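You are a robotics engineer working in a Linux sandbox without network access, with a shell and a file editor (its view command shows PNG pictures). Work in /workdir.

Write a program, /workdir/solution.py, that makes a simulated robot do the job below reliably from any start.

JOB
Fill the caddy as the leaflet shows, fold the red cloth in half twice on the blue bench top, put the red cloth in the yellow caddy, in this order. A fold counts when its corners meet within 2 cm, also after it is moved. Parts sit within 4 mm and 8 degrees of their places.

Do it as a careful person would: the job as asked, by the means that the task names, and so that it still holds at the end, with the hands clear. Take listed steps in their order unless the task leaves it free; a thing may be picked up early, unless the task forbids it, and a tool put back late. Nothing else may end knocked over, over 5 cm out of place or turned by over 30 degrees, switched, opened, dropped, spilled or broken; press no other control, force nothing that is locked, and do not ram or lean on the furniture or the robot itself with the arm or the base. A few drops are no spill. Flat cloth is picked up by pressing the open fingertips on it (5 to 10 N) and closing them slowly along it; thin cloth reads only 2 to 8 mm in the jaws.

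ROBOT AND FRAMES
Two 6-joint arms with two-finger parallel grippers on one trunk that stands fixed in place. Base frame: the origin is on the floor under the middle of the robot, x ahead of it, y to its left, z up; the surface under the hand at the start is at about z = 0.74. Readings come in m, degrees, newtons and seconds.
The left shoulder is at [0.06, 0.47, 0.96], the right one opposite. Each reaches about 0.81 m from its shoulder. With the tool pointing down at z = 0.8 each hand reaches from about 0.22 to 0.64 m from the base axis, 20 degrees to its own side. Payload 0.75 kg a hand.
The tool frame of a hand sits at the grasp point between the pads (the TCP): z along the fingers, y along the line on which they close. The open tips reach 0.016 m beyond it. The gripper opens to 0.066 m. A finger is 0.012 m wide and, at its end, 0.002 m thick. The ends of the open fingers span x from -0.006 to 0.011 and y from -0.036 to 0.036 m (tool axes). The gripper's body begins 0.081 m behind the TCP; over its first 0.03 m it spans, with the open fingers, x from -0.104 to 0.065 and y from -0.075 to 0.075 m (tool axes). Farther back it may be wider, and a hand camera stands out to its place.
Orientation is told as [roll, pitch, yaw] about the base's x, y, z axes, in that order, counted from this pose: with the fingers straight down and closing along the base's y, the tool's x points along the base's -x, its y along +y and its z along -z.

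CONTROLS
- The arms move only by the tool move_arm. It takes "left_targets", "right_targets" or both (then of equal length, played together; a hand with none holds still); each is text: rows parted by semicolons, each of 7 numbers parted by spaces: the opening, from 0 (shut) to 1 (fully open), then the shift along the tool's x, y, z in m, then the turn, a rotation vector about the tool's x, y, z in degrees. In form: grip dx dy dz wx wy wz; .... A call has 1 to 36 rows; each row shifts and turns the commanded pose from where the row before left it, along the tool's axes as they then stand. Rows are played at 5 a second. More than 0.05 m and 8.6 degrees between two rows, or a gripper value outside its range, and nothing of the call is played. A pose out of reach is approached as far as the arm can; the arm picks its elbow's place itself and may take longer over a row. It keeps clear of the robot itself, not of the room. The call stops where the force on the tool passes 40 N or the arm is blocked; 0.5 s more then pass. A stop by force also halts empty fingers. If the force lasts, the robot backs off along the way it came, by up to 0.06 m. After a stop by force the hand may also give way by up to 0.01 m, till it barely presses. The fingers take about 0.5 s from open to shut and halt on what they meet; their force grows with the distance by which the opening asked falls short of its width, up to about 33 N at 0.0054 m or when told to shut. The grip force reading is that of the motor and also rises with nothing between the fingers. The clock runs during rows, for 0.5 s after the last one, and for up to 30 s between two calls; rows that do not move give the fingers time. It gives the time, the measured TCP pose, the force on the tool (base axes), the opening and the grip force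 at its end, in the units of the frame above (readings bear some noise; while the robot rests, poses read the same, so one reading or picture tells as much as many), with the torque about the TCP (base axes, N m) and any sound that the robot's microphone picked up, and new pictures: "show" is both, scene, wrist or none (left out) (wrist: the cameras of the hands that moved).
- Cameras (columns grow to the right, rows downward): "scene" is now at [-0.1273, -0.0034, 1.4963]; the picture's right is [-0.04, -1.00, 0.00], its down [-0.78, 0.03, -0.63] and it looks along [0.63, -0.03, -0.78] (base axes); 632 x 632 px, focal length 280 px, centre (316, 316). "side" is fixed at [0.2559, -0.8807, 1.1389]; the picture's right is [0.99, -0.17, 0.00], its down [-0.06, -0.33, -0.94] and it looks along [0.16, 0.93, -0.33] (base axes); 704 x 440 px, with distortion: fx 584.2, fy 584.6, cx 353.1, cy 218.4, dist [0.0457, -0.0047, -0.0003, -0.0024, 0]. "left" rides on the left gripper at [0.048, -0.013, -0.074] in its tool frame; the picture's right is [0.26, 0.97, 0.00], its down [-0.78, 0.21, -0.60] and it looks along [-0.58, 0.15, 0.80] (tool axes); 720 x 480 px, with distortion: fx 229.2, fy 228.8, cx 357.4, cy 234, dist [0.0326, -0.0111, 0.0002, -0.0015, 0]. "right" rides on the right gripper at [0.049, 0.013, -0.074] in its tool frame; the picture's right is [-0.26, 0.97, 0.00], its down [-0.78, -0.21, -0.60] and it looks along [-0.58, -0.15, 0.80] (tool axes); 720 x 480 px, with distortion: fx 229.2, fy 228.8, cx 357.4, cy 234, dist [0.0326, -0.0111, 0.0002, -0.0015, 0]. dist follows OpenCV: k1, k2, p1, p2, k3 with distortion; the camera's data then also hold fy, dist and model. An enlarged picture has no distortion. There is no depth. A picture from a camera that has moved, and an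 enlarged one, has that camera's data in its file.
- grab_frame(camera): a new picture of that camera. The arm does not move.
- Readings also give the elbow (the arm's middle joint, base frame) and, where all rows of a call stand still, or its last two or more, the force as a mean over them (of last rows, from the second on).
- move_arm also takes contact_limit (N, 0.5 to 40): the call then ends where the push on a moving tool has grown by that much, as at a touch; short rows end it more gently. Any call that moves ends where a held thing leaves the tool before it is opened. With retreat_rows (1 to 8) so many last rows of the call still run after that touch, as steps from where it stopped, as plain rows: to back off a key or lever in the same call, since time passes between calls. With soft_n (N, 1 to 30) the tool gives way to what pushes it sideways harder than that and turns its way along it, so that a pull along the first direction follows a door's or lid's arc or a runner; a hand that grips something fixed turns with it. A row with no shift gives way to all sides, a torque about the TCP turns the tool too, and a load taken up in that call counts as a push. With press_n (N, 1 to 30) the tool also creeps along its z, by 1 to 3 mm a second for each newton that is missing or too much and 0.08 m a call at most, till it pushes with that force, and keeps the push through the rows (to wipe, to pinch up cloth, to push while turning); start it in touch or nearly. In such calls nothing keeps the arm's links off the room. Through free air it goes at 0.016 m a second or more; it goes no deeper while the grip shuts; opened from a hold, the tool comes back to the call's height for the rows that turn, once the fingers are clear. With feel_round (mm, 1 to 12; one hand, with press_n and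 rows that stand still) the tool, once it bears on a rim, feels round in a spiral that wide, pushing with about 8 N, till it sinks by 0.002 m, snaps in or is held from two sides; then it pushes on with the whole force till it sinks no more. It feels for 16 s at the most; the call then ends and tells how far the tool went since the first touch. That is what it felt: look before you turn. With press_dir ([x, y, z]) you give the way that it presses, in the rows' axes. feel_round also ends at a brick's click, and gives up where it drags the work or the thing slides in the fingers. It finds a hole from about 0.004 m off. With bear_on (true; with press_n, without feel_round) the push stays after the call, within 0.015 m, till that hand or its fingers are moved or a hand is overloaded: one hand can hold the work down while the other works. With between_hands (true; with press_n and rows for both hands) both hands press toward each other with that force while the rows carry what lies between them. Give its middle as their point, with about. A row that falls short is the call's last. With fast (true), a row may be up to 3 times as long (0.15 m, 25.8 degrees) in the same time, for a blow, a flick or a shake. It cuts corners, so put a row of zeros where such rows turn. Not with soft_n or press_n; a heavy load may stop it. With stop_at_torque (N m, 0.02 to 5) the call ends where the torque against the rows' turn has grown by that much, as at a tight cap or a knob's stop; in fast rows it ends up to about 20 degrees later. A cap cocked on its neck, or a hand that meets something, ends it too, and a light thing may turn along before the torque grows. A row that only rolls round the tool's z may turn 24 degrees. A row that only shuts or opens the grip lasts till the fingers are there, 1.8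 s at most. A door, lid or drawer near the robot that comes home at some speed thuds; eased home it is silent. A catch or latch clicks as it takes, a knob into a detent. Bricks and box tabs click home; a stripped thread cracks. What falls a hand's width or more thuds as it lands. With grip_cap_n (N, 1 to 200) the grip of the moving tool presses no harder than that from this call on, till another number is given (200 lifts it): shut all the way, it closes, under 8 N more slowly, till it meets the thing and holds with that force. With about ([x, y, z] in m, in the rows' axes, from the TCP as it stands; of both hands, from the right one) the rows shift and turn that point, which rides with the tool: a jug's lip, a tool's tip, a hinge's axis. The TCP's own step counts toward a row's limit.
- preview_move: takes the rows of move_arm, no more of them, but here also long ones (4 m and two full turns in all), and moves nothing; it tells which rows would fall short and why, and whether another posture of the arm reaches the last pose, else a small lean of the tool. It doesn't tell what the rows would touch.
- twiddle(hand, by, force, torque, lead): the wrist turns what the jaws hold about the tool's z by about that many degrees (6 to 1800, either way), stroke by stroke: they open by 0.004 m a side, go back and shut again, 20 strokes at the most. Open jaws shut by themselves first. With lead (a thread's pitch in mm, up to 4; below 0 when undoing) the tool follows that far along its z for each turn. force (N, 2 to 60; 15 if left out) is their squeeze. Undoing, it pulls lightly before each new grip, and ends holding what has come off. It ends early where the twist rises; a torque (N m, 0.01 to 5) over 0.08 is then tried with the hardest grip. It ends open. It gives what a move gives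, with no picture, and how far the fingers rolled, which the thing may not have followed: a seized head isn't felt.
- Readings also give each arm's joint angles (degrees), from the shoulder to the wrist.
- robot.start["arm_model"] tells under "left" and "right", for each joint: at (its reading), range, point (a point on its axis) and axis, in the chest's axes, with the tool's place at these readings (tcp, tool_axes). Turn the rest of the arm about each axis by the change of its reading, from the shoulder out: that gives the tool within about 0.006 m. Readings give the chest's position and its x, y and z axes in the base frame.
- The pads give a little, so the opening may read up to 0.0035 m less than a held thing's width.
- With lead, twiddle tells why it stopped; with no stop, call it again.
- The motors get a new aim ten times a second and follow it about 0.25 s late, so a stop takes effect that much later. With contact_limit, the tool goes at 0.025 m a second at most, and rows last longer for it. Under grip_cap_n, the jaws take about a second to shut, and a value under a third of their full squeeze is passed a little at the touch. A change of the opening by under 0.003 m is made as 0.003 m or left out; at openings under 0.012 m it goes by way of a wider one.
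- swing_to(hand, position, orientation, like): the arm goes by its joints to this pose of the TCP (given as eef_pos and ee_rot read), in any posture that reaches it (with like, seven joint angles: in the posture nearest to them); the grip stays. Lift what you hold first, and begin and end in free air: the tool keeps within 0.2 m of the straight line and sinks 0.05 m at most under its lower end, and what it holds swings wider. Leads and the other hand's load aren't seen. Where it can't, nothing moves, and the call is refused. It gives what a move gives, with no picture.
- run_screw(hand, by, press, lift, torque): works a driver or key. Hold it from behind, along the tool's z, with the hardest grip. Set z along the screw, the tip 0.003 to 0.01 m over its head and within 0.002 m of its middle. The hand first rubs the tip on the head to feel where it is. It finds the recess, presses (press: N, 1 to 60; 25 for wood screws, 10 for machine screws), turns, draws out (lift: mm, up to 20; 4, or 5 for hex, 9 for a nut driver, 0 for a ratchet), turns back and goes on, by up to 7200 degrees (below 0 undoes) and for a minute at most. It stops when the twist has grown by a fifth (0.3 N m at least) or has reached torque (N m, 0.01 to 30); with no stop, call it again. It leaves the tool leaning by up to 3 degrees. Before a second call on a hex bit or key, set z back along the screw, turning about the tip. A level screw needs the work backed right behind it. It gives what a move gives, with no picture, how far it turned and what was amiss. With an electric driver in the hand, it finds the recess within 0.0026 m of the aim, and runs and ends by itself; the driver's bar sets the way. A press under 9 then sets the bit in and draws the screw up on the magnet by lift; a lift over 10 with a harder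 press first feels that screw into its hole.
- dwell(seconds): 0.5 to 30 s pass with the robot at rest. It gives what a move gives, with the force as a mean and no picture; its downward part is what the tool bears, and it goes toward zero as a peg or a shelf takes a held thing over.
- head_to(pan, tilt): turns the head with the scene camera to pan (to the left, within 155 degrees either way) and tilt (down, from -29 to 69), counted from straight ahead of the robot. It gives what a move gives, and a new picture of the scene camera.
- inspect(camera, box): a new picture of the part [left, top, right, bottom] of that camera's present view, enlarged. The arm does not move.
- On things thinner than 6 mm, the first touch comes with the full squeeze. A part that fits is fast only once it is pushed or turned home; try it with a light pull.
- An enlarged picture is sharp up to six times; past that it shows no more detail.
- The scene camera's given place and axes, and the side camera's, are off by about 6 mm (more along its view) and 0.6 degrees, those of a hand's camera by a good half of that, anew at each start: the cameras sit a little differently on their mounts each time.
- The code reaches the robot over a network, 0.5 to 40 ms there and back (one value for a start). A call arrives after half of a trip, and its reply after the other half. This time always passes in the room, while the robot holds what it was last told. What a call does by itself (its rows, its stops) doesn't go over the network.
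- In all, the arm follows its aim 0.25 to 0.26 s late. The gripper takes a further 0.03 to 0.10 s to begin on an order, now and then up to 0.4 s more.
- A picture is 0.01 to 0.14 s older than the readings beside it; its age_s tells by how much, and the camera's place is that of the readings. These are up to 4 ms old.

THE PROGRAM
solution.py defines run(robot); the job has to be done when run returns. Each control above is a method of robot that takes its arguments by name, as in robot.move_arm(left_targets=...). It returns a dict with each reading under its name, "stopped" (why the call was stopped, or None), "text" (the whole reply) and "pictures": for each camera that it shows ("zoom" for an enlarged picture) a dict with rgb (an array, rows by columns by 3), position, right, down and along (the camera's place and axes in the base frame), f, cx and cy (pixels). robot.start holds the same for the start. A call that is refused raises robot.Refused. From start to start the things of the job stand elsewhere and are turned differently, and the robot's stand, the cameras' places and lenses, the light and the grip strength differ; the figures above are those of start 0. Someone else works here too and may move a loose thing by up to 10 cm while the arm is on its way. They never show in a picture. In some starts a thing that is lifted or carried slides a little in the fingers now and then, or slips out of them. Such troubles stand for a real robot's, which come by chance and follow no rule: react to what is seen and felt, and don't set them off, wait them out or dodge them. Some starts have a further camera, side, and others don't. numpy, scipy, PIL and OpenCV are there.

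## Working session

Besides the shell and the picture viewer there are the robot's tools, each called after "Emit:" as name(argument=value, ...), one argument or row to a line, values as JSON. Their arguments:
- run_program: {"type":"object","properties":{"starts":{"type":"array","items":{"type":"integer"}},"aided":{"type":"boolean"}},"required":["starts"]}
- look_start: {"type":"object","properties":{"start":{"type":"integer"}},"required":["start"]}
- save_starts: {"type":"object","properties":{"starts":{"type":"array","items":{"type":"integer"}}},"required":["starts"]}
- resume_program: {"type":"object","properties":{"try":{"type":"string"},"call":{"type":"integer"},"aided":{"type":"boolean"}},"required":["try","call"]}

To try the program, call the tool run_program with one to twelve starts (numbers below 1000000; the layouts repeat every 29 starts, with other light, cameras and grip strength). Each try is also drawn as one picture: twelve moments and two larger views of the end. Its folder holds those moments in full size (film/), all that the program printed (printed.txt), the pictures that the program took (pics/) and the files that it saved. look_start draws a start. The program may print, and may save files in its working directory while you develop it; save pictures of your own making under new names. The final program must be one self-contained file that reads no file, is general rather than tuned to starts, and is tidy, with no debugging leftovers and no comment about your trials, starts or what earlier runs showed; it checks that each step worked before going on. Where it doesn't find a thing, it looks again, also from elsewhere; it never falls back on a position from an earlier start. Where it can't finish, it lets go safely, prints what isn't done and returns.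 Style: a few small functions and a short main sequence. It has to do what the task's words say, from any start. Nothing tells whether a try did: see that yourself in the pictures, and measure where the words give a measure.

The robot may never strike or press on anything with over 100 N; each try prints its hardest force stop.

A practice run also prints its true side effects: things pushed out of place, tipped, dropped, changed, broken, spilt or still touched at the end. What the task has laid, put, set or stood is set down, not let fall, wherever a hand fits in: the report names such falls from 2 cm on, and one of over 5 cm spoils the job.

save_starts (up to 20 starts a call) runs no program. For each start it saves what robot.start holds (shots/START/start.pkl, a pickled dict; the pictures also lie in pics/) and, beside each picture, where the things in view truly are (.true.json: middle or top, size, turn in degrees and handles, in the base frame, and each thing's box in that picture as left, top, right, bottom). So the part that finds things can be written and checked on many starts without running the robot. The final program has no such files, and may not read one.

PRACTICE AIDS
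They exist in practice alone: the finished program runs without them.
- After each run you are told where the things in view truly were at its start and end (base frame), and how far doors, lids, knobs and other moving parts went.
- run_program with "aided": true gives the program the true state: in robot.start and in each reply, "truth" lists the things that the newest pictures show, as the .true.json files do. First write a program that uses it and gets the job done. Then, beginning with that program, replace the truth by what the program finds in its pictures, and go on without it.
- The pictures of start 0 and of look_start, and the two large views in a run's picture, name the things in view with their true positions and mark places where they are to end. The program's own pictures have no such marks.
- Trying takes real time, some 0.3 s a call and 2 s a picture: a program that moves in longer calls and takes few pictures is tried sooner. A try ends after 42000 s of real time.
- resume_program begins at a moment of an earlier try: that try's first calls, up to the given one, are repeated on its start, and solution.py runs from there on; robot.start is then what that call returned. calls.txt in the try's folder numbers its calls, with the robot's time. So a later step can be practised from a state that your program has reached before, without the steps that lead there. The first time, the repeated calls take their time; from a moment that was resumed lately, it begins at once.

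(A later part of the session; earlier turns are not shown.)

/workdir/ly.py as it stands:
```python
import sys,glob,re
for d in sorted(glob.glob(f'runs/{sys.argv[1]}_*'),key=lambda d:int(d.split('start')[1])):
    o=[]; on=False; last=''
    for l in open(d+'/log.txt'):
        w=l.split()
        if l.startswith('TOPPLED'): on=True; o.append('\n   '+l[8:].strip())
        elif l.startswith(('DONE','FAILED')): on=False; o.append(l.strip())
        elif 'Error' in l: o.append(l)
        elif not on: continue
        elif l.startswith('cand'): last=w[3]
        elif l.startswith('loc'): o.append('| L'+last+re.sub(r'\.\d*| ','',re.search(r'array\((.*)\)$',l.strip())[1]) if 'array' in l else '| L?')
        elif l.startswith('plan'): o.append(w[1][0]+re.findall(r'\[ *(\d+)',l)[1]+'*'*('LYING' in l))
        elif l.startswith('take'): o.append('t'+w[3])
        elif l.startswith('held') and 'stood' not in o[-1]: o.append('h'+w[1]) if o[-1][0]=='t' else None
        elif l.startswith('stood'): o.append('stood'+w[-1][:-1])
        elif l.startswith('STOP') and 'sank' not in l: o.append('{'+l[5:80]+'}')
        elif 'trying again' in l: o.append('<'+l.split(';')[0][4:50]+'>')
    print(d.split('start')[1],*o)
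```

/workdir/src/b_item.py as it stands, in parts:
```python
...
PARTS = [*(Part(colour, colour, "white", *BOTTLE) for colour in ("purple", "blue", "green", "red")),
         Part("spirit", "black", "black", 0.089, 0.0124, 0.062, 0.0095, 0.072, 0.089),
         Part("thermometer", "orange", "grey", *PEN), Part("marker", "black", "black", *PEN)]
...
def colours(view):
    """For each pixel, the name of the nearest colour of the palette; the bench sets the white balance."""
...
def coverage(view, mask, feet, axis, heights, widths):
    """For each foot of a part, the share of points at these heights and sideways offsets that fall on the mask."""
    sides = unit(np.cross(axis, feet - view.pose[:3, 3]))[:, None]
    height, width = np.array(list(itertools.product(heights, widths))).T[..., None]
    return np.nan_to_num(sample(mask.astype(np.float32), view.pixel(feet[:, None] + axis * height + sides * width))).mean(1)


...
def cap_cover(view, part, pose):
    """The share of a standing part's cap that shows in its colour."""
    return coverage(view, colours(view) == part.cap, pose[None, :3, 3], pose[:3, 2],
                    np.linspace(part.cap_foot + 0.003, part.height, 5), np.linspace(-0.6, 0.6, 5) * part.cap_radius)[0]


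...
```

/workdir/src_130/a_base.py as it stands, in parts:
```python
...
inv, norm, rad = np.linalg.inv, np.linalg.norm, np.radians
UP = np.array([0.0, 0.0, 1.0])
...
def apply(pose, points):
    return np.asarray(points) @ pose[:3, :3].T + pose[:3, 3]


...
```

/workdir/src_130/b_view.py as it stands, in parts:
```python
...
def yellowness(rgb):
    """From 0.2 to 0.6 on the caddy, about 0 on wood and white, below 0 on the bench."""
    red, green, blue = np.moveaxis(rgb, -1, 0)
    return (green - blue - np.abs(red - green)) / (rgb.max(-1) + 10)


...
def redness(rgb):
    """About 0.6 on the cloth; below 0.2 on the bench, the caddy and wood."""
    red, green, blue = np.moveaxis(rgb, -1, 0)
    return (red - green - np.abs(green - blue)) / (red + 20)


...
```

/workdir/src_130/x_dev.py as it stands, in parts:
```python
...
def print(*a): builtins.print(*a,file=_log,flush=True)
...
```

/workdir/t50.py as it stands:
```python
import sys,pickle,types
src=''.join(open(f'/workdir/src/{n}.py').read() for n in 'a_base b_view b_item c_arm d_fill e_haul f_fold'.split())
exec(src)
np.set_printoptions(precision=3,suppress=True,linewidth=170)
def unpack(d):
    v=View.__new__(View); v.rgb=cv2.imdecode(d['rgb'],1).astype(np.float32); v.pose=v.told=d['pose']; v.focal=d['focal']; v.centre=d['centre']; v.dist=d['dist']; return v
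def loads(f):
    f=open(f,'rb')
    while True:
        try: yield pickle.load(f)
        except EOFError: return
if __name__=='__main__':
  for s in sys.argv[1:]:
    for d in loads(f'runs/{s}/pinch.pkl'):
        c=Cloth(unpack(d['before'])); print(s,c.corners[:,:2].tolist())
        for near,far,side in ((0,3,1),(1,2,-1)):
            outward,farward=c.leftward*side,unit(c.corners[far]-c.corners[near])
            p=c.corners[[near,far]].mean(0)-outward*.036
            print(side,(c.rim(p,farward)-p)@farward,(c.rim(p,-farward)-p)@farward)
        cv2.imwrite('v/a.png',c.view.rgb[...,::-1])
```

Emit:
run_program(
  starts=[2,3,5,6,7,8,9,10,11,12],
  aided=true,
)

```text
start 2: the program ran to its end; ended at 337 s after 295 calls; force stops 0; side effects: none; picture: runs/133_start2/film.png
truly, at the start (base frame, m): red capped bottle middle [0.282, -0.304, 0.782], turned -56.0 degrees; green capped bottle middle [0.397, -0.052, 0.782], turned 5.0 degrees; blue capped bottle middle [0.316, -0.368, 0.782], turned 23.0 degrees; purple capped bottle middle [0.464, -0.014, 0.782], turned 4.0 degrees; small spirit bottle middle [0.246, -0.028, 0.785], turned -48.0 degrees; thermometer case middle [0.563, -0.085, 0.807], turned -83.0 degrees; black labelling marker middle [0.558, -0.037, 0.807], turned -83.0 degrees; red cloth middle [0.399, 0.239, 0.741], its own corners [[0.241, 0.434, 0.741], [0.25, 0.052, 0.742], [0.549, 0.05, 0.741], [0.539, 0.432, 0.741]], 100% lying open; blue bench top top [0.56, 0.105, 0.74], turned -90.0 degrees; yellow caddy top [0.516, -0.311, 0.745], turned 104.0 degrees; yellow caddy middle [0.509, -0.284, 0.757], turned 104.0 degrees; pen stand middle [0.561, -0.061, 0.755], turned -83.0 degrees; leaflet middle [0.725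, 0.28, 0.873], turned -100.0 degrees
truly, at the end (base frame, m): red capped bottle middle [0.282, -0.304, 0.782], turned -56.0 degrees; green capped bottle middle [0.536, -0.175, 0.787], turned -94.0 degrees; blue capped bottle middle [0.316, -0.368, 0.782], turned 23.0 degrees; purple capped bottle middle [0.464, -0.014, 0.782], turned 4.0 degrees; small spirit bottle middle [0.246, -0.028, 0.785], turned -48.0 degrees; thermometer case middle [0.563, -0.085, 0.807], turned -83.0 degrees; black labelling marker middle [0.406, -0.04, 0.748], turned -153.0 degrees; red cloth middle [0.399, 0.239, 0.741], its own corners [[0.241, 0.434, 0.741], [0.25, 0.052, 0.742], [0.549, 0.05, 0.741], [0.539, 0.432, 0.741]], 100% lying open; blue bench top top [0.56, 0.105, 0.74], turned -90.0 degrees; yellow caddy top [0.516, -0.311, 0.745], turned 104.0 degrees; blue cool pack middle [0.31, -0.905, 0.748], turned -6.0 degrees

start 3: the program ran to its end; ended at 424 s after 370 calls; force stops 4, the hardest at 47 N; side effects: none; picture: runs/133_start3/film.png
truly, at the start (base frame, m): red capped bottle middle [0.372, -0.017, 0.782], turned 168.0 degrees; green capped bottle middle [0.303, -0.345, 0.782], turned -119.0 degrees; blue capped bottle middle [0.289, -0.28, 0.782], turned -164.0 degrees; purple capped bottle middle [0.263, -0.203, 0.782], turned 40.0 degrees; small spirit bottle middle [0.327, -0.192, 0.785], turned 102.0 degrees; thermometer case middle [0.637, 0.043, 0.807], turned -56.0 degrees; black labelling marker middle [0.61, 0.083, 0.807], turned -56.0 degrees; red cloth middle [0.385, 0.236, 0.741], its own corners [[0.221, 0.427, 0.741], [0.241, 0.045, 0.742], [0.539, 0.051, 0.741], [0.52, 0.432, 0.741]], 100% lying open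; blue bench top top [0.56, 0.105, 0.74], turned -90.0 degrees; yellow caddy top [0.55, -0.272, 0.745], turned 125.0 degrees; yellow caddy middle [0.534, -0.249, 0.757], turned 125.0 degrees
truly, at the end (base frame, m): red capped bottle middle [0.558, -0.109, 0.787], turned 56.0 degrees; green capped bottle middle [0.303, -0.345, 0.782], turned -119.0 degrees; blue capped bottle middle [0.289, -0.28, 0.782], turned -164.0 degrees; purple capped bottle middle [0.263, -0.203, 0.782], turned 40.0 degrees; small spirit bottle middle [0.35, -0.232, 0.753], turned 30.0 degrees; thermometer case middle [0.637, 0.043, 0.807], turned -56.0 degrees; black labelling marker middle [0.61, 0.083, 0.807], turned -56.0 degrees; red cloth middle [0.385, 0.236, 0.741], its own corners [[0.221, 0.427, 0.741], [0.241, 0.045, 0.742], [0.539, 0.051, 0.741], [0.52, 0.432, 0.741]], 100% lying open; blue bench top top [0.56, 0.105, 0.74], turned -90.0 degrees; yellow caddy top [0.55, -0.271, 0.745], turned 125.0 degrees; blue cool pack middle [0.31, -0.905, 0.748], turned -6.0 degrees

start 5: the program ran to its end; ended at 706 s after 547 calls; force stops 0; side effects: none; picture: runs/133_start5/film.png
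truly, at the start (base frame, m): red capped bottle middle [0.425, -0.064, 0.782], turned -15.0 degrees; green capped bottle middle [0.255, -0.274, 0.782], turned 129.0 degrees; blue capped bottle middle [0.324, -0.402, 0.782], turned 24.0 degrees; purple capped bottle middle [0.341, -0.031, 0.782], turned 10.0 degrees; small spirit bottle middle [0.258, -0.141, 0.785], turned -146.0 degrees; thermometer case middle [0.545, -0.059, 0.807], turned -55.0 degrees; black labelling marker middle [0.518, -0.02, 0.807], turned -55.0 degrees; red cloth middle [0.401, 0.272, 0.741], its own corners [[0.262, 0.482, 0.741], [0.234, 0.1, 0.742], [0.531, 0.069, 0.741], [0.559, 0.45, 0.741]], 100% lying open; blue bench top top [0.56, 0.105, 0.74], turned -90.0 degrees; yellow caddy top [0.507, -0.285, 0.745], turned 81.0 degrees; yellow caddy middle [0.511, -0.257, 0.757], turned 81.0 degrees; pen stand middle [0.531, -0.039, 0.755], turned -55.0 degrees
truly, at the end (base frame, m): red capped bottle middle [0.425, -0.064, 0.782], turned -15.0 degrees; green capped bottle middle [0.255, -0.274, 0.782], turned 129.0 degrees; blue capped bottle middle [0.533, -0.16, 0.787], turned 160.0 degrees; purple capped bottle middle [0.341, -0.031, 0.782], turned 10.0 degrees; small spirit bottle middle [0.258, -0.141, 0.785], turned -146.0 degrees; thermometer case middle [0.545, -0.059, 0.807], turned -55.0 degrees; black labelling marker middle [0.351, -0.182, 0.803], turned 149.0 degrees; red cloth middle [0.401, 0.272, 0.741], its own corners [[0.262, 0.482, 0.741], [0.234, 0.1, 0.742], [0.531, 0.069, 0.741], [0.559, 0.45, 0.741]], 100% lying open; blue bench top top [0.56, 0.105, 0.74], turned -90.0 degrees; yellow caddy top [0.507, -0.285, 0.745], turned 81.0 degrees; blue cool pack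 middle [0.31, -0.905, 0.748], turned -6.0 degrees

start 6: the program ran to its end; ended at 305 s after 266 calls; force stops 0; side effects: none; picture: runs/133_start6/film.png
truly, at the start (base frame, m): red capped bottle middle [0.347, -0.332, 0.782], turned 48.0 degrees; green capped bottle middle [0.399, -0.254, 0.782], turned -22.0 degrees; blue capped bottle middle [0.354, -0.482, 0.782], turned -89.0 degrees; purple capped bottle middle [0.318, -0.593, 0.782], turned -29.0 degrees; small spirit bottle middle [0.311, -0.209, 0.785], turned -120.0 degrees; thermometer case middle [0.661, -0.174, 0.807], turned -106.0 degrees; black labelling marker middle [0.674, -0.128, 0.807], turned -106.0 degrees; red cloth middle [0.455, 0.02, 0.741], its own corners [[0.285, 0.205, 0.741], [0.318, -0.176, 0.742], [0.616, -0.159, 0.741], [0.583, 0.221, 0.741]], 100% lying open; blue bench top top [0.61, -0.095, 0.74], turned -90.0 degrees; yellow caddy top [0.574, -0.518, 0.745], turned 119.0 degrees; yellow caddy middle [0.56, -0.494, 0.757], turned 119.0 degrees; pen stand middle [0.667, -0.151, 0.755], turned -106.0 degrees
truly, at the end (base frame, m): red capped bottle middle [0.347, -0.332, 0.782], turned 48.0 degrees; green capped bottle middle [0.556, -0.381, 0.787], turned 102.0 degrees; blue capped bottle middle [0.354, -0.482, 0.782], turned -89.0 degrees; purple capped bottle middle [0.318, -0.593, 0.782], turned -29.0 degrees; small spirit bottle middle [0.442, -0.445, 0.79], turned -38.0 degrees; thermometer case middle [0.661, -0.174, 0.807], turned -106.0 degrees; black labelling marker middle [0.674, -0.128, 0.807], turned -106.0 degrees; red cloth middle [0.455, 0.02, 0.741], its own corners [[0.285, 0.205, 0.741], [0.318, -0.176, 0.742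], [0.616, -0.159, 0.741], [0.583, 0.221, 0.741]], 100% lying open; blue bench top top [0.61, -0.095, 0.74], turned -90.0 degrees; yellow caddy top [0.574, -0.518, 0.745], turned 119.0 degrees

start 7: the program ran to its end; ended at 363 s after 314 calls; force stops 0; side effects: none; picture: runs/133_start7/film.png
truly, at the start (base frame, m): red capped bottle middle [0.364, -0.163, 0.782], turned 6.0 degrees; green capped bottle middle [0.26, -0.416, 0.782], turned 12.0 degrees; blue capped bottle middle [0.33, -0.567, 0.782], turned -50.0 degrees; purple capped bottle middle [0.254, -0.259, 0.782], turned 51.0 degrees; small spirit bottle middle [0.254, -0.187, 0.785], turned 55.0 degrees; thermometer case middle [0.611, -0.166, 0.807], turned -107.0 degrees; black labelling marker middle [0.625, -0.12, 0.807], turned -107.0 degrees; red cloth middle [0.384, 0.06, 0.741], its own corners [[0.226, 0.256, 0.741], [0.234, -0.127, 0.742], [0.533, -0.13, 0.741], [0.525, 0.252, 0.741]], 100% lying open; blue bench top top [0.56, -0.045, 0.74], turned -90.0 degrees; yellow caddy top [0.455, -0.322, 0.745], turned -90.0 degrees; yellow caddy middle [0.455, -0.35, 0.757], turned -90.0 degrees; pen stand middle [0.618, -0.143, 0.755], turned -107.0 degrees
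truly, at the end (base frame, m): red capped bottle middle [0.336, -0.101, 0.758], turned 25.0 degrees; green capped bottle middle [0.26, -0.416, 0.782], turned 12.0 degrees; blue capped bottle middle [0.33, -0.567, 0.782], turned -50.0 degrees; purple capped bottle middle [0.254, -0.259, 0.782], turned 51.0 degrees; small spirit bottle middle [0.254, -0.187, 0.785], turned 55.0 degrees; thermometer case middle [0.531, -0.591, 0.748], turned -30.0 degrees; black labelling marker middle [0.624, -0.12, 0.807], turned -108.0 degrees; red cloth middle [0.384, 0.06, 0.741], its own corners [[0.226, 0.256, 0.741], [0.234, -0.127, 0.742], [0.532, -0.13, 0.741], [0.525, 0.252, 0.741]], 100% lying open; blue bench top top [0.56, -0.045, 0.74], turned -90.0 degrees; yellow caddy top [0.454, -0.32, 0.745], turned -90.0 degrees

start 8: the program ran to its end; ended at 342 s after 290 calls; force stops 0; side effects: none; picture: runs/133_start8/film.png
truly, at the start (base frame, m): red capped bottle middle [0.301, -0.214, 0.782], turned -134.0 degrees; green capped bottle middle [0.348, 0.022, 0.782], turned -23.0 degrees; blue capped bottle middle [0.331, -0.366, 0.782], turned 43.0 degrees; purple capped bottle middle [0.292, -0.295, 0.782], turned -166.0 degrees; small spirit bottle middle [0.321, -0.09, 0.785], turned 96.0 degrees; thermometer case middle [0.649, 0.074, 0.807], turned -92.0 degrees; black labelling marker middle [0.65, 0.122, 0.807], turned -92.0 degrees; red cloth middle [0.459, 0.298, 0.741], its own corners [[0.291, 0.485, 0.741], [0.32, 0.103, 0.742], [0.618, 0.117, 0.741], [0.589, 0.498, 0.741]], 100% lying open; blue bench top top [0.61, 0.155, 0.74], turned -90.0 degrees; yellow caddy top [0.575, -0.189, 0.745], turned -130.0 degrees;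 pen stand middle [0.65, 0.098, 0.755], turned -92.0 degrees; yellow caddy middle [0.557, -0.21, 0.757], turned -130.0 degrees
truly, at the end (base frame, m): red capped bottle middle [0.291, -0.217, 0.782], turned -137.0 degrees; green capped bottle middle [0.348, 0.022, 0.782], turned -23.0 degrees; blue capped bottle middle [0.331, -0.366, 0.782], turned 43.0 degrees; purple capped bottle middle [0.525, -0.314, 0.787], turned 118.0 degrees; small spirit bottle middle [0.321, -0.09, 0.785], turned 96.0 degrees; thermometer case middle [0.649, 0.074, 0.807], turned -92.0 degrees; black labelling marker middle [0.276, 0.111, 0.748], turned -178.0 degrees; red cloth middle [0.459, 0.298, 0.741], its own corners [[0.291, 0.485, 0.741], [0.32, 0.103, 0.742], [0.618, 0.117, 0.741], [0.589, 0.498, 0.741]], 100% lying open; blue bench top top [0.61, 0.155, 0.74], turned -90.0 degrees; yellow caddy top [0.575, -0.189, 0.745], turned -130.0 degrees; blue cool pack middle [0.36, -0.855, 0.748], turned -6.0 degrees

start 9: the program ran to its end; ended at 481 s after 438 calls; force stops 0; side effects: none; picture: runs/133_start9/film.png
truly, at the start (base frame, m): red capped bottle middle [0.308, -0.341, 0.782], turned 22.0 degrees; green capped bottle middle [0.327, -0.114, 0.782], turned 60.0 degrees; blue capped bottle middle [0.295, -0.469, 0.782], turned -121.0 degrees; purple capped bottle middle [0.396, -0.117, 0.782], turned -16.0 degrees; small spirit bottle middle [0.231, -0.137, 0.785], turned 102.0 degrees; thermometer case middle [0.635, -0.163, 0.807], turned -106.0 degrees; black labelling marker middle [0.648, -0.116, 0.807], turned -106.0 degrees; red cloth middle [0.41, 0.104, 0.741], its own corners [[0.246, 0.295, 0.741], [0.266, -0.088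, 0.742], [0.565, -0.081, 0.741], [0.545, 0.301, 0.741]], 100% lying open; blue bench top top [0.56, 0.005, 0.74], turned -90.0 degrees; yellow caddy top [0.524, -0.359, 0.745], turned 179.0 degrees; yellow caddy middle [0.496, -0.358, 0.757], turned 179.0 degrees
truly, at the end (base frame, m): red capped bottle middle [0.308, -0.341, 0.782], turned 22.0 degrees; green capped bottle middle [0.336, -0.116, 0.782], turned 60.0 degrees; blue capped bottle middle [0.395, -0.352, 0.787], turned -58.0 degrees; purple capped bottle middle [0.396, -0.117, 0.782], turned -16.0 degrees; small spirit bottle middle [0.227, -0.091, 0.753], turned -55.0 degrees; thermometer case middle [0.635, -0.163, 0.807], turned -106.0 degrees; black labelling marker middle [0.648, -0.116, 0.807], turned -106.0 degrees; red cloth middle [0.41, 0.104, 0.741], its own corners [[0.246, 0.295, 0.741], [0.266, -0.088, 0.742], [0.565, -0.081, 0.741], [0.545, 0.301, 0.741]], 100% lying open; blue bench top top [0.56, 0.005, 0.74], turned -90.0 degrees; yellow caddy top [0.524, -0.359, 0.745], turned 179.0 degrees

start 10: the program ran to its end; ended at 490 s after 410 calls; force stops 0; side effects: none; picture: runs/133_start10/film.png
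truly, at the start (base frame, m): red capped bottle middle [0.289, -0.432, 0.782], turned -123.0 degrees; green capped bottle middle [0.248, -0.049, 0.782], turned 91.0 degrees; blue capped bottle middle [0.25, -0.113, 0.782], turned 57.0 degrees; purple capped bottle middle [0.268, -0.302, 0.782], turned 114.0 degrees; small spirit bottle middle [0.303, -0.028, 0.785], turned 63.0 degrees; thermometer case middle [0.599, -0.004, 0.807], turned -94.0 degrees; black labelling marker middle [0.602, 0.044, 0.807], turned -94.0 degrees; red cloth middle [0.41, 0.204, 0.741], its own corners [[0.246, 0.395, 0.741], [0.266, 0.012, 0.742], [0.565, 0.019, 0.741], [0.545, 0.401, 0.741]], 100% lying open; blue bench top top [0.56, 0.105, 0.74], turned -90.0 degrees; yellow caddy top [0.455, -0.172, 0.745], turned -90.0 degrees; yellow caddy middle [0.455, -0.2, 0.757], turned -90.0 degrees; pen stand middle [0.601, 0.02, 0.755], turned -94.0 degrees
truly, at the end (base frame, m): red capped bottle middle [0.289, -0.432, 0.782], turned -123.0 degrees; green capped bottle middle [0.39, -0.29, 0.787], turned 128.0 degrees; blue capped bottle middle [0.247, -0.117, 0.782], turned 54.0 degrees; purple capped bottle middle [0.268, -0.302, 0.782], turned 114.0 degrees; small spirit bottle middle [0.303, -0.024, 0.785], turned 62.0 degrees; thermometer case middle [0.374, -0.364, 0.767], turned -135.0 degrees; black labelling marker middle [0.602, 0.044, 0.807], turned -94.0 degrees; red cloth middle [0.41, 0.204, 0.741], its own corners [[0.246, 0.395, 0.741], [0.266, 0.012, 0.742], [0.565, 0.019, 0.741], [0.545, 0.401, 0.741]], 100% lying open; blue bench top top [0.56, 0.105, 0.74], turned -90.0 degrees; yellow caddy top [0.432, -0.157, 0.745], turned -85.0 degrees; blue cool pack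 middle [0.31, -0.905, 0.748], turned -6.0 degrees

start 11: the program ran to its end; ended at 373 s after 310 calls; force stops 0; side effects: none; picture: runs/133_start11/film.png
truly, at the start (base frame, m): red capped bottle middle [0.441, -0.057, 0.782], turned 107.0 degrees; green capped bottle middle [0.527, -0.088, 0.782], turned 82.0 degrees; blue capped bottle middle [0.259, -0.264, 0.782], turned -56.0 degrees; purple capped bottle middle [0.278, -0.095, 0.782], turned -170.0 degrees; small spirit bottle middle [0.366, -0.072, 0.785], turned -2.0 degrees; thermometer case middle [0.599, -0.008, 0.807], turned -98.0 degrees; black labelling marker middle [0.605, 0.039, 0.807], turned -98.0 degrees; red cloth middle [0.384, 0.208, 0.741], its own corners [[0.218, 0.397, 0.741], [0.242, 0.015, 0.742], [0.54, 0.025, 0.741], [0.517, 0.406, 0.741]], 100% lying open; blue bench top top [0.56, 0.105, 0.74], turned -90.0 degrees; yellow caddy top [0.481, -0.325, 0.745], turned 110.0 degrees; yellow caddy middle [0.471, -0.299, 0.757], turned 110.0 degrees; pen stand middle [0.602, 0.015, 0.755], turned -98.0 degrees
truly, at the end (base frame, m): red capped bottle middle [0.526, -0.169, 0.787], turned -167.0 degrees; green capped bottle middle [0.526, -0.082, 0.782], turned 79.0 degrees; blue capped bottle middle [0.259, -0.264, 0.782], turned -56.0 degrees; purple capped bottle middle [0.278, -0.095, 0.782], turned -170.0 degrees; small spirit bottle middle [0.366, -0.072, 0.785], turned -2.0 degrees; thermometer case middle [0.599, -0.008, 0.807], turned -98.0 degrees; black labelling marker middle [0.325, -0.225, 0.808], turned 88.0 degrees; red cloth middle [0.384, 0.208, 0.741], its own corners [[0.218, 0.397, 0.741], [0.242, 0.015, 0.742], [0.54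, 0.025, 0.741], [0.517, 0.406, 0.741]], 100% lying open; blue bench top top [0.56, 0.105, 0.74], turned -90.0 degrees; yellow caddy top [0.479, -0.323, 0.745], turned 111.0 degrees; blue cool pack middle [0.31, -0.905, 0.748], turned -6.0 degrees

start 12: the program ran to its end; ended at 226 s after 200 calls; force stops 1, the hardest at 87 N; side effects: none; picture: runs/133_start12/film.png
truly, at the start (base frame, m): red capped bottle middle [0.269, -0.446, 0.782], turned -63.0 degrees; green capped bottle middle [0.274, -0.356, 0.782], turned -107.0 degrees; blue capped bottle middle [0.263, -0.554, 0.782], turned -49.0 degrees; purple capped bottle middle [0.42, -0.227, 0.782], turned 9.0 degrees; small spirit bottle middle [0.35, -0.222, 0.785], turned 122.0 degrees; thermometer case middle [0.643, -0.229, 0.807], turned -94.0 degrees; black labelling marker middle [0.646, -0.181, 0.807], turned -94.0 degrees; red cloth middle [0.415, 0.072, 0.741], its own corners [[0.259, 0.269, 0.741], [0.263, -0.113, 0.742], [0.562, -0.119, 0.741], [0.558, 0.263, 0.741]], 100% lying open; blue bench top top [0.56, -0.095, 0.74], turned -90.0 degrees; yellow caddy top [0.467, -0.477, 0.745], turned 75.0 degrees; yellow caddy middle [0.474, -0.45, 0.757], turned 75.0 degrees; leaflet middle [0.682, 0.089, 0.873], turned -89.0 degrees; pen stand middle [0.645, -0.205, 0.755], turned -94.0 degrees
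truly, at the end (base frame, m): red capped bottle middle [0.247, -0.444, 0.782], turned -65.0 degrees; green capped bottle middle [0.274, -0.356, 0.782], turned -107.0 degrees; blue capped bottle middle [0.263, -0.554, 0.782], turned -49.0 degrees; purple capped bottle middle [0.459, -0.343, 0.787], turned 97.0 degrees; small spirit bottle middle [0.349, -0.272, 0.753], turned 178.0 degrees; thermometer case middle [0.643, -0.229, 0.807], turned -94.0 degrees; black labelling marker middle [0.646, -0.181, 0.807], turned -94.0 degrees; red cloth middle [0.415, 0.072, 0.741], its own corners [[0.259, 0.269, 0.741], [0.263, -0.113, 0.742], [0.562, -0.119, 0.741], [0.558, 0.263, 0.741]], 100% lying open; blue bench top top [0.56, -0.095, 0.74], turned -90.0 degrees; yellow caddy top [0.467, -0.477, 0.745], turned 75.0 degrees; yellow caddy middle [0.474, -0.45, 0.757], turned 75.0 degrees; pen stand middle [0.645, -0.205, 0.755], turned -94.0 degrees
```

```bash
cd /workdir && python3 ly.py 133 | cut -c1-460
```

```text
2 
   green [0.353, -0.028, 0.758] 90 | L0.93[-3,-0,1]),-180,90 r90* t0.72 h94 stood90 | L0.97[-2,-0,1]),-180,90 r70* t0.78 h2 stood2 | L0.92[-0,-0,-1]),-144,0 r0 t0.99 h2 DONE green 
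   marker [0.406, -0.04, 0.748] 89 | L0.58[46,-529,0]),-120,89 <rm can pick up the fallen marker> | L0.9[-3,-1,0]),-179,89 <rm can pick up the fallen marker> | L0.9[-3,-1,0]),-180,89 <rm can pick up the fallen marker> | L0.56[84,-532,0]),-118,89 <rm can pick up the fallen marker> FAILED marker
3 
   red [0.395, -0.054, 0.758] 90 | L0.87[-1,1,1]),-179,90 r90* t0.79 h90 stood90 | L0.87[0,2,1]),-179,90 l60* t0.77 h1 stood2 | L0.99[1,0,-0]),-6,0 r10 t1.0 h0 DONE red 
   spirit [0.35, -0.232, 0.753] 90 | L0.62[0,3,1]),-3,90 r60* t0.55 {282.0 stopped in row 3 (right hand): the force on the tool passed its limit} <ped in row 3 (right hand): the force on the to> | L0.59[-2,4,1]),-179,90 r90* t0.51 {319.2 stopped in row 3 (right hand): the force on the tool passed its limit} <ped in row 3 (right hand): the force on the to> | L0.7[-0,0,1]),-1,90 r60* t0.76 {360.7 stopped in row 3 (right hand): the force on the tool passed it
5 
   blue [0.306, -0.375, 0.758] 90 | L0.99[-1,1,1]),180,90 r90* t0.78 h90 stood90 | L0.84[-0,1,1]),-178,90 r60* t0.7 h2 stood0 | L0.97[0,-0,-0]),-6,0 r0 t1.0 h1 DONE blue 
   marker [0.58, -0.265, 0.753] 89 | L0.69[4,-0,-4]),178,89 r70* t0.62 h179 stood178 | L0.61[2,-0,-3]),-170,180 r0 t0.54 h180 stood177 <marker isn't seen in the fingers> | L0.56[97,-541,0]),97,89 r90* t0.59 <fingers missed the marker> | L0.57[129,-542,0]),-77,89 r90* t0.31 <marker is no longer there> | L0.55[-2,-0,0]),177,89 l60* t0.6 h180 stood179 | L0.58[-1,1,1]),-56,180 r0 t0.51 h179 stood176 <marker doesn't go into its hole> FAILED marker
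6 
   green [0.39, -0.223, 0.758] 90 | L0.94[-1,2,1]),-180,90 r60* t0.8 {85.2 stopped in row 5 (right hand): the held thing left the tool; the comma} <ped in row 5 (right hand): the held thing left> | L0.91[-1,3,1]),-179,90 r60* t0.86 h2 stood1 | L0.82[-0,2,1]),-35,0 r0 t1.0 h0 DONE green 
   spirit [0.362, -0.162, 0.754] 89 | L0.83[4,0,0]),-177,89 r70* t0.71 h1 stood2 | L0.66[1,3,-1]),88,0 r0 t0.71 h1 DONE spirit
7 
   red [0.336, -0.101, 0.758] 91 FAILED red 
   thermometer [0.477, -0.511, 0.747] 89 | L0.65[1,-4,1]),176,89 r90* t0.77 h85 stood89 | L0.76[-5,2,1]),173,89 r60* t0.86 {223.5 stopped in row 6 (right hand): the held thing left the tool; the comm} <ped in row 6 (right hand): the held thing left> | L0.65[-164,375,0]),116,89 r90* t0.4 <thermometer is no longer there> | L0.7[-21,373,0]),117,89 r90* t0.43 <thermometer is no longer there> | L0.69[-76,372,0]),117,89 r90* t0.41 <thermometer is no longer there
8 
   purple [0.309, -0.267, 0.758] 90 | L0.71[2,-1,1]),2,90 r60* t0.79 h2 stood1 | L0.88[0,-0,0]),-37,0 r0 t1.0 h0 DONE purple 
   marker [0.276, 0.111, 0.748] 89 | L0.64[-25,-244,55]),-92,89 r0 t0.3 <marker is no longer there> | L0.56[-4,-2,0]),-4,89 <rm can pick up the fallen marker> | L0.6[351,-638,0]),84,89 r90* t0.52 <fingers missed the marker> | L0.6[65,-629,0]),-97,89 r90* t0.6 <fingers missed the marker> FAILED marker
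9 
   blue [0.325, -0.503, 0.758] 90 | L0.9[-1,0,1]),-180,90 r90* t0.79 h90 stood90 | L0.84[-1,1,-3]),-173,90 r60* t0.87 {133.7 stopped in row 6 (right hand): the held thing left the tool; the comm} <ped in row 6 (right hand): the held thing left> | L0.73[3,-1,-3]),179,90 r60* t0.94 h2 stood1 | L0.98[1,-0,-0]),148,0 r0 t0.91 h1 DONE blue 
   spirit [0.227, -0.091, 0.753] 90 | L0.73[2,-2,1]),-178,90 r90* t0.65 <nd has fallen short of its aim> | L0.75[2,-3,1]),-177,90 r90* t0.61 <nd has fallen short of its aim> | L0.71[2,-3,1]),-178,90 r90* t0.61 <nd has fallen short of its aim> | L0.24[1,-0,1]),179,90 r90* t0.65 <nd has fallen short of its aim> FAILED spirit
10 
   green [0.287, -0.079, 0.758] 90 | L0.76[-1,3,1]),1,90 r60* t0.78 h90 stood90 | L0.77[0,4,1]),-2,90 r60* t0.84 h0 stood1 | L0.97[1,2,0]),-58,0 r0 t1.0 h1 DONE green 
   thermometer [0.374, -0.364, 0.767] 70 | L0.38[13,-13,-18]),-51,70 r90* t0.4 <thermometer is no longer there> | L0.11[13,-17,-18]),-52,70 r90* t0.34 <thermometer is no longer there> | L0.11[13,-17,-18]),-52,70 r90* t0.4 <thermometer is no longer there> | L0.39[13,-19,-18]),-50,70 r90* t0.38 <thermometer is no longer there> FAILED thermometer
11 
   red [0.46, -0.092, 0.758] 90 | L0.82[-2,0,1]),-179,90 r60* t0.91 h0 stood1 | L0.98[0,0,0]),-71,0 r0 t1.0 h0 DONE red 
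   marker [0.439, -0.031, 0.748] 89 | L0.57[-66,2,58]),-174,89 r0 t0.37 <marker is no longer there> | L0.94[-0,-0,0]),0,89 r90* t0.97 h89 stood89 | L0.93[3,-2,-3]),0,89 r70* t0.94 h1 stood2 | L0.93[0,-1,-0]),33,0 r0 t0.93 h0 DONE marker
12 
   purple [0.461, -0.237, 0.758] 90 | L0.93[-2,1,1]),180,90 r90* t0.87 h90 stood90 | L0.93[-2,1,1]),180,90 r60* t0.67 h7 stood8 | L0.93[0,-0,0]),-47,0 r0 t0.99 h0 DONE purple FAILED stopped in row 6 (right hand): the force on the tool passed its limit at 87 N (the readings are from after the stop); the commanded pose is now the measured one
```

```bash
cd /workdir && grep -B5 '87 N' runs/133_start12/log.txt | cut -c1-170 | head -8; cat > t69.py <<'E'
from t50 import *
import glob
for d in sorted(glob.glob('runs/13[23]_*')):
    sh=[(float(l.split()[2]),float(l.split()[3])) for l in open(d+'/log.txt') if l.startswith('cand')]; o=[]
    for i,(r,(lean,s)) in enumerate(zip((r for r in loads(d+'/d.pkl') if r['tag']=='cand'),sh)):
        if s<.47 or lean!=.1: continue
        part=[p for p in PARTS if p.name==r['k']][0]
        e=norm(apply(r['fit'],UP*part.height/2)-apply(r['G'],r['truth']['centre']))
        v=unpack(r); m=(colours(v)=='bench')|(yellowness(v.rgb)>.17)|(redness(v.rgb)>.2)
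        g=coverage(v,m,r['fit'][None,:3,3],r['fit'][:3,2],np.linspace(-0.015,part.height+.015,9),np.array([-1,1])*(part.radius+.015))[0]
        o.append(f"{'T' if e<.02 else 'F'}{r['k'][0]} {s} g{g:.2f} c{cap_cover(v,part,r['fit']):.1f};")
    print(d[5:],*o)
E
python3 t69.py
```

```text
cand spirit 0.003 0.17 [ 0.247 -0.695  0.744] [0.001 0.002 1.   ]
cand spirit 0.06 0.19 [ 0.247 -0.699  0.743] [-0.     0.039  0.999]
cand spirit 0.003 0.14 [ 0.183 -0.575  0.743] [-0.     0.002  1.   ]
cand spirit 0.06 0.14 [ 0.179 -0.576  0.739] [ 0.058 -0.     0.998]
cand spirit 0.1 0.55 [ 0.357 -0.223  0.75 ] [-0.063 -0.995  0.079]
STOP 222.2 stopped in row 6 (right hand): the force on the tool passed its limit at 87 N (the reading [([0.356, -0.3807, 0.8454], [-2.6, -2.8, 5.1])]
FAILED stopped in row 6 (right hand): the force on the tool passed its limit at 87 N (the readings are from after the stop); the commanded pose is now the measured one
132_start0 Tp 0.86 g0.89 c0.7; Tp 0.93 g1.00 c0.6; Fs 0.48 g0.24 c1.0; Ts 0.82 g1.00 c1.0; Fs 0.48 g0.38 c0.9; Ts 0.84 g0.94 c1.0; Fs 0.51 g0.33 c0.8; Ts 0.66 g0.94 c0.9;
132_start1 Tb 0.87 g1.00 c0.6; Tb 0.81 g1.00 c0.6; Tt 0.67 g0.78 c0.6; Tt 0.8 g1.00 c0.6; Tt 0.71 g0.33 c0.4;
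133_start10 Tg 0.76 g0.67 c0.8; Tg 0.77 g0.61 c0.8; Ft 0.51 g0.94 c0.7; Ft 0.47 g0.89 c0.9; Ft 0.52 g0.89 c0.8; Ft 0.52 g0.89 c0.8; Ft 0.47 g0.89 c0.8; Ft 0.51 g0.94 c0.8;
133_start11 Tr 0.82 g0.75 c0.8; Tm 0.94 g1.00 c1.0; Tm 0.93 g0.67 c1.0;
133_start12 Tp 0.93 g0.94 c0.5; Tp 0.93 g1.00 c0.6; Ts 0.55 g1.00 c0.9;
133_start2 Tg 0.93 g1.00 c1.0; Tg 0.97 g1.00 c1.0; Fm 0.52 g0.00 c1.0; Fm 0.55 g0.00 c1.0; Fm 0.58 g0.00 c1.0; Tm 0.9 g1.00 c0.7; Tm 0.9 g1.00 c0.7; Fm 0.56 g0.00 c1.0;
133_start3 Tr 0.87 g1.00 c0.7; Tr 0.87 g1.00 c0.8; Ts 0.62 g0.72 c0.8; Ts 0.59 g0.61 c0.7; Ts 0.59 g0.61 c0.7; Ts 0.63 g0.72 c0.8; Ts 0.7 g0.94 c0.6; Ts 0.63 g0.72 c0.8; Ts 0.61 g0.61 c0.7; Ts 0.6 g0.94 c0.3; Ts 0.7 g0.94 c0.6;
133_start5 Tb 0.99 g1.00 c1.0; Tb 0.84 g0.83 c0.8; Tm 0.69 g0.99 c0.9; Fm 0.49 g0.00 c1.0; Fm 0.56 g0.00 c1.0; Fm 0.57 g0.00 c1.0; Fm 0.59 g0.00 c1.0; Tm 0.55 g0.77 c1.0;
133_start6 Tg 0.94 g0.88 c0.7; Tg 0.91 g0.88 c0.7; Ts 0.83 g0.72 c0.9;
133_start7 Tt 0.65 g0.78 c1.0; Tt 0.76 g0.89 c0.8; Tt 0.51 g0.94 c0.6; Ft 0.65 g0.61 c0.0; Tt 0.53 g0.90 c0.7; Ft 0.7 g1.00 c0.4; Tt 0.53 g0.89 c0.6; Ft 0.54 g0.39 c0.9; Ft 0.69 g1.00 c0.1;
133_start8 Tp 0.71 g0.83 c1.0; Tm 0.56 g1.00 c1.0; Tm 0.57 g1.00 c1.0; Tm 0.49 g1.00 c0.9; Fm 0.6 g0.00 c0.5; Tm 0.57 g1.00 c1.0; Tm 0.51 g1.00 c0.8; Fm 0.62 g0.00 c1.0; Fm 0.6 g0.00 c1.0;
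133_start9 Tb 0.9 g1.00 c0.4; Tb 0.84 g1.00 c0.6; Tb 0.73 g1.00 c0.7; Fs 0.48 g0.00 c0.0; Ts 0.73 g0.68 c1.0; Ts 0.75 g0.70 c1.0; Ts 0.71 g0.67 c1.0; Ts 0.67 g0.72 c1.0;
```

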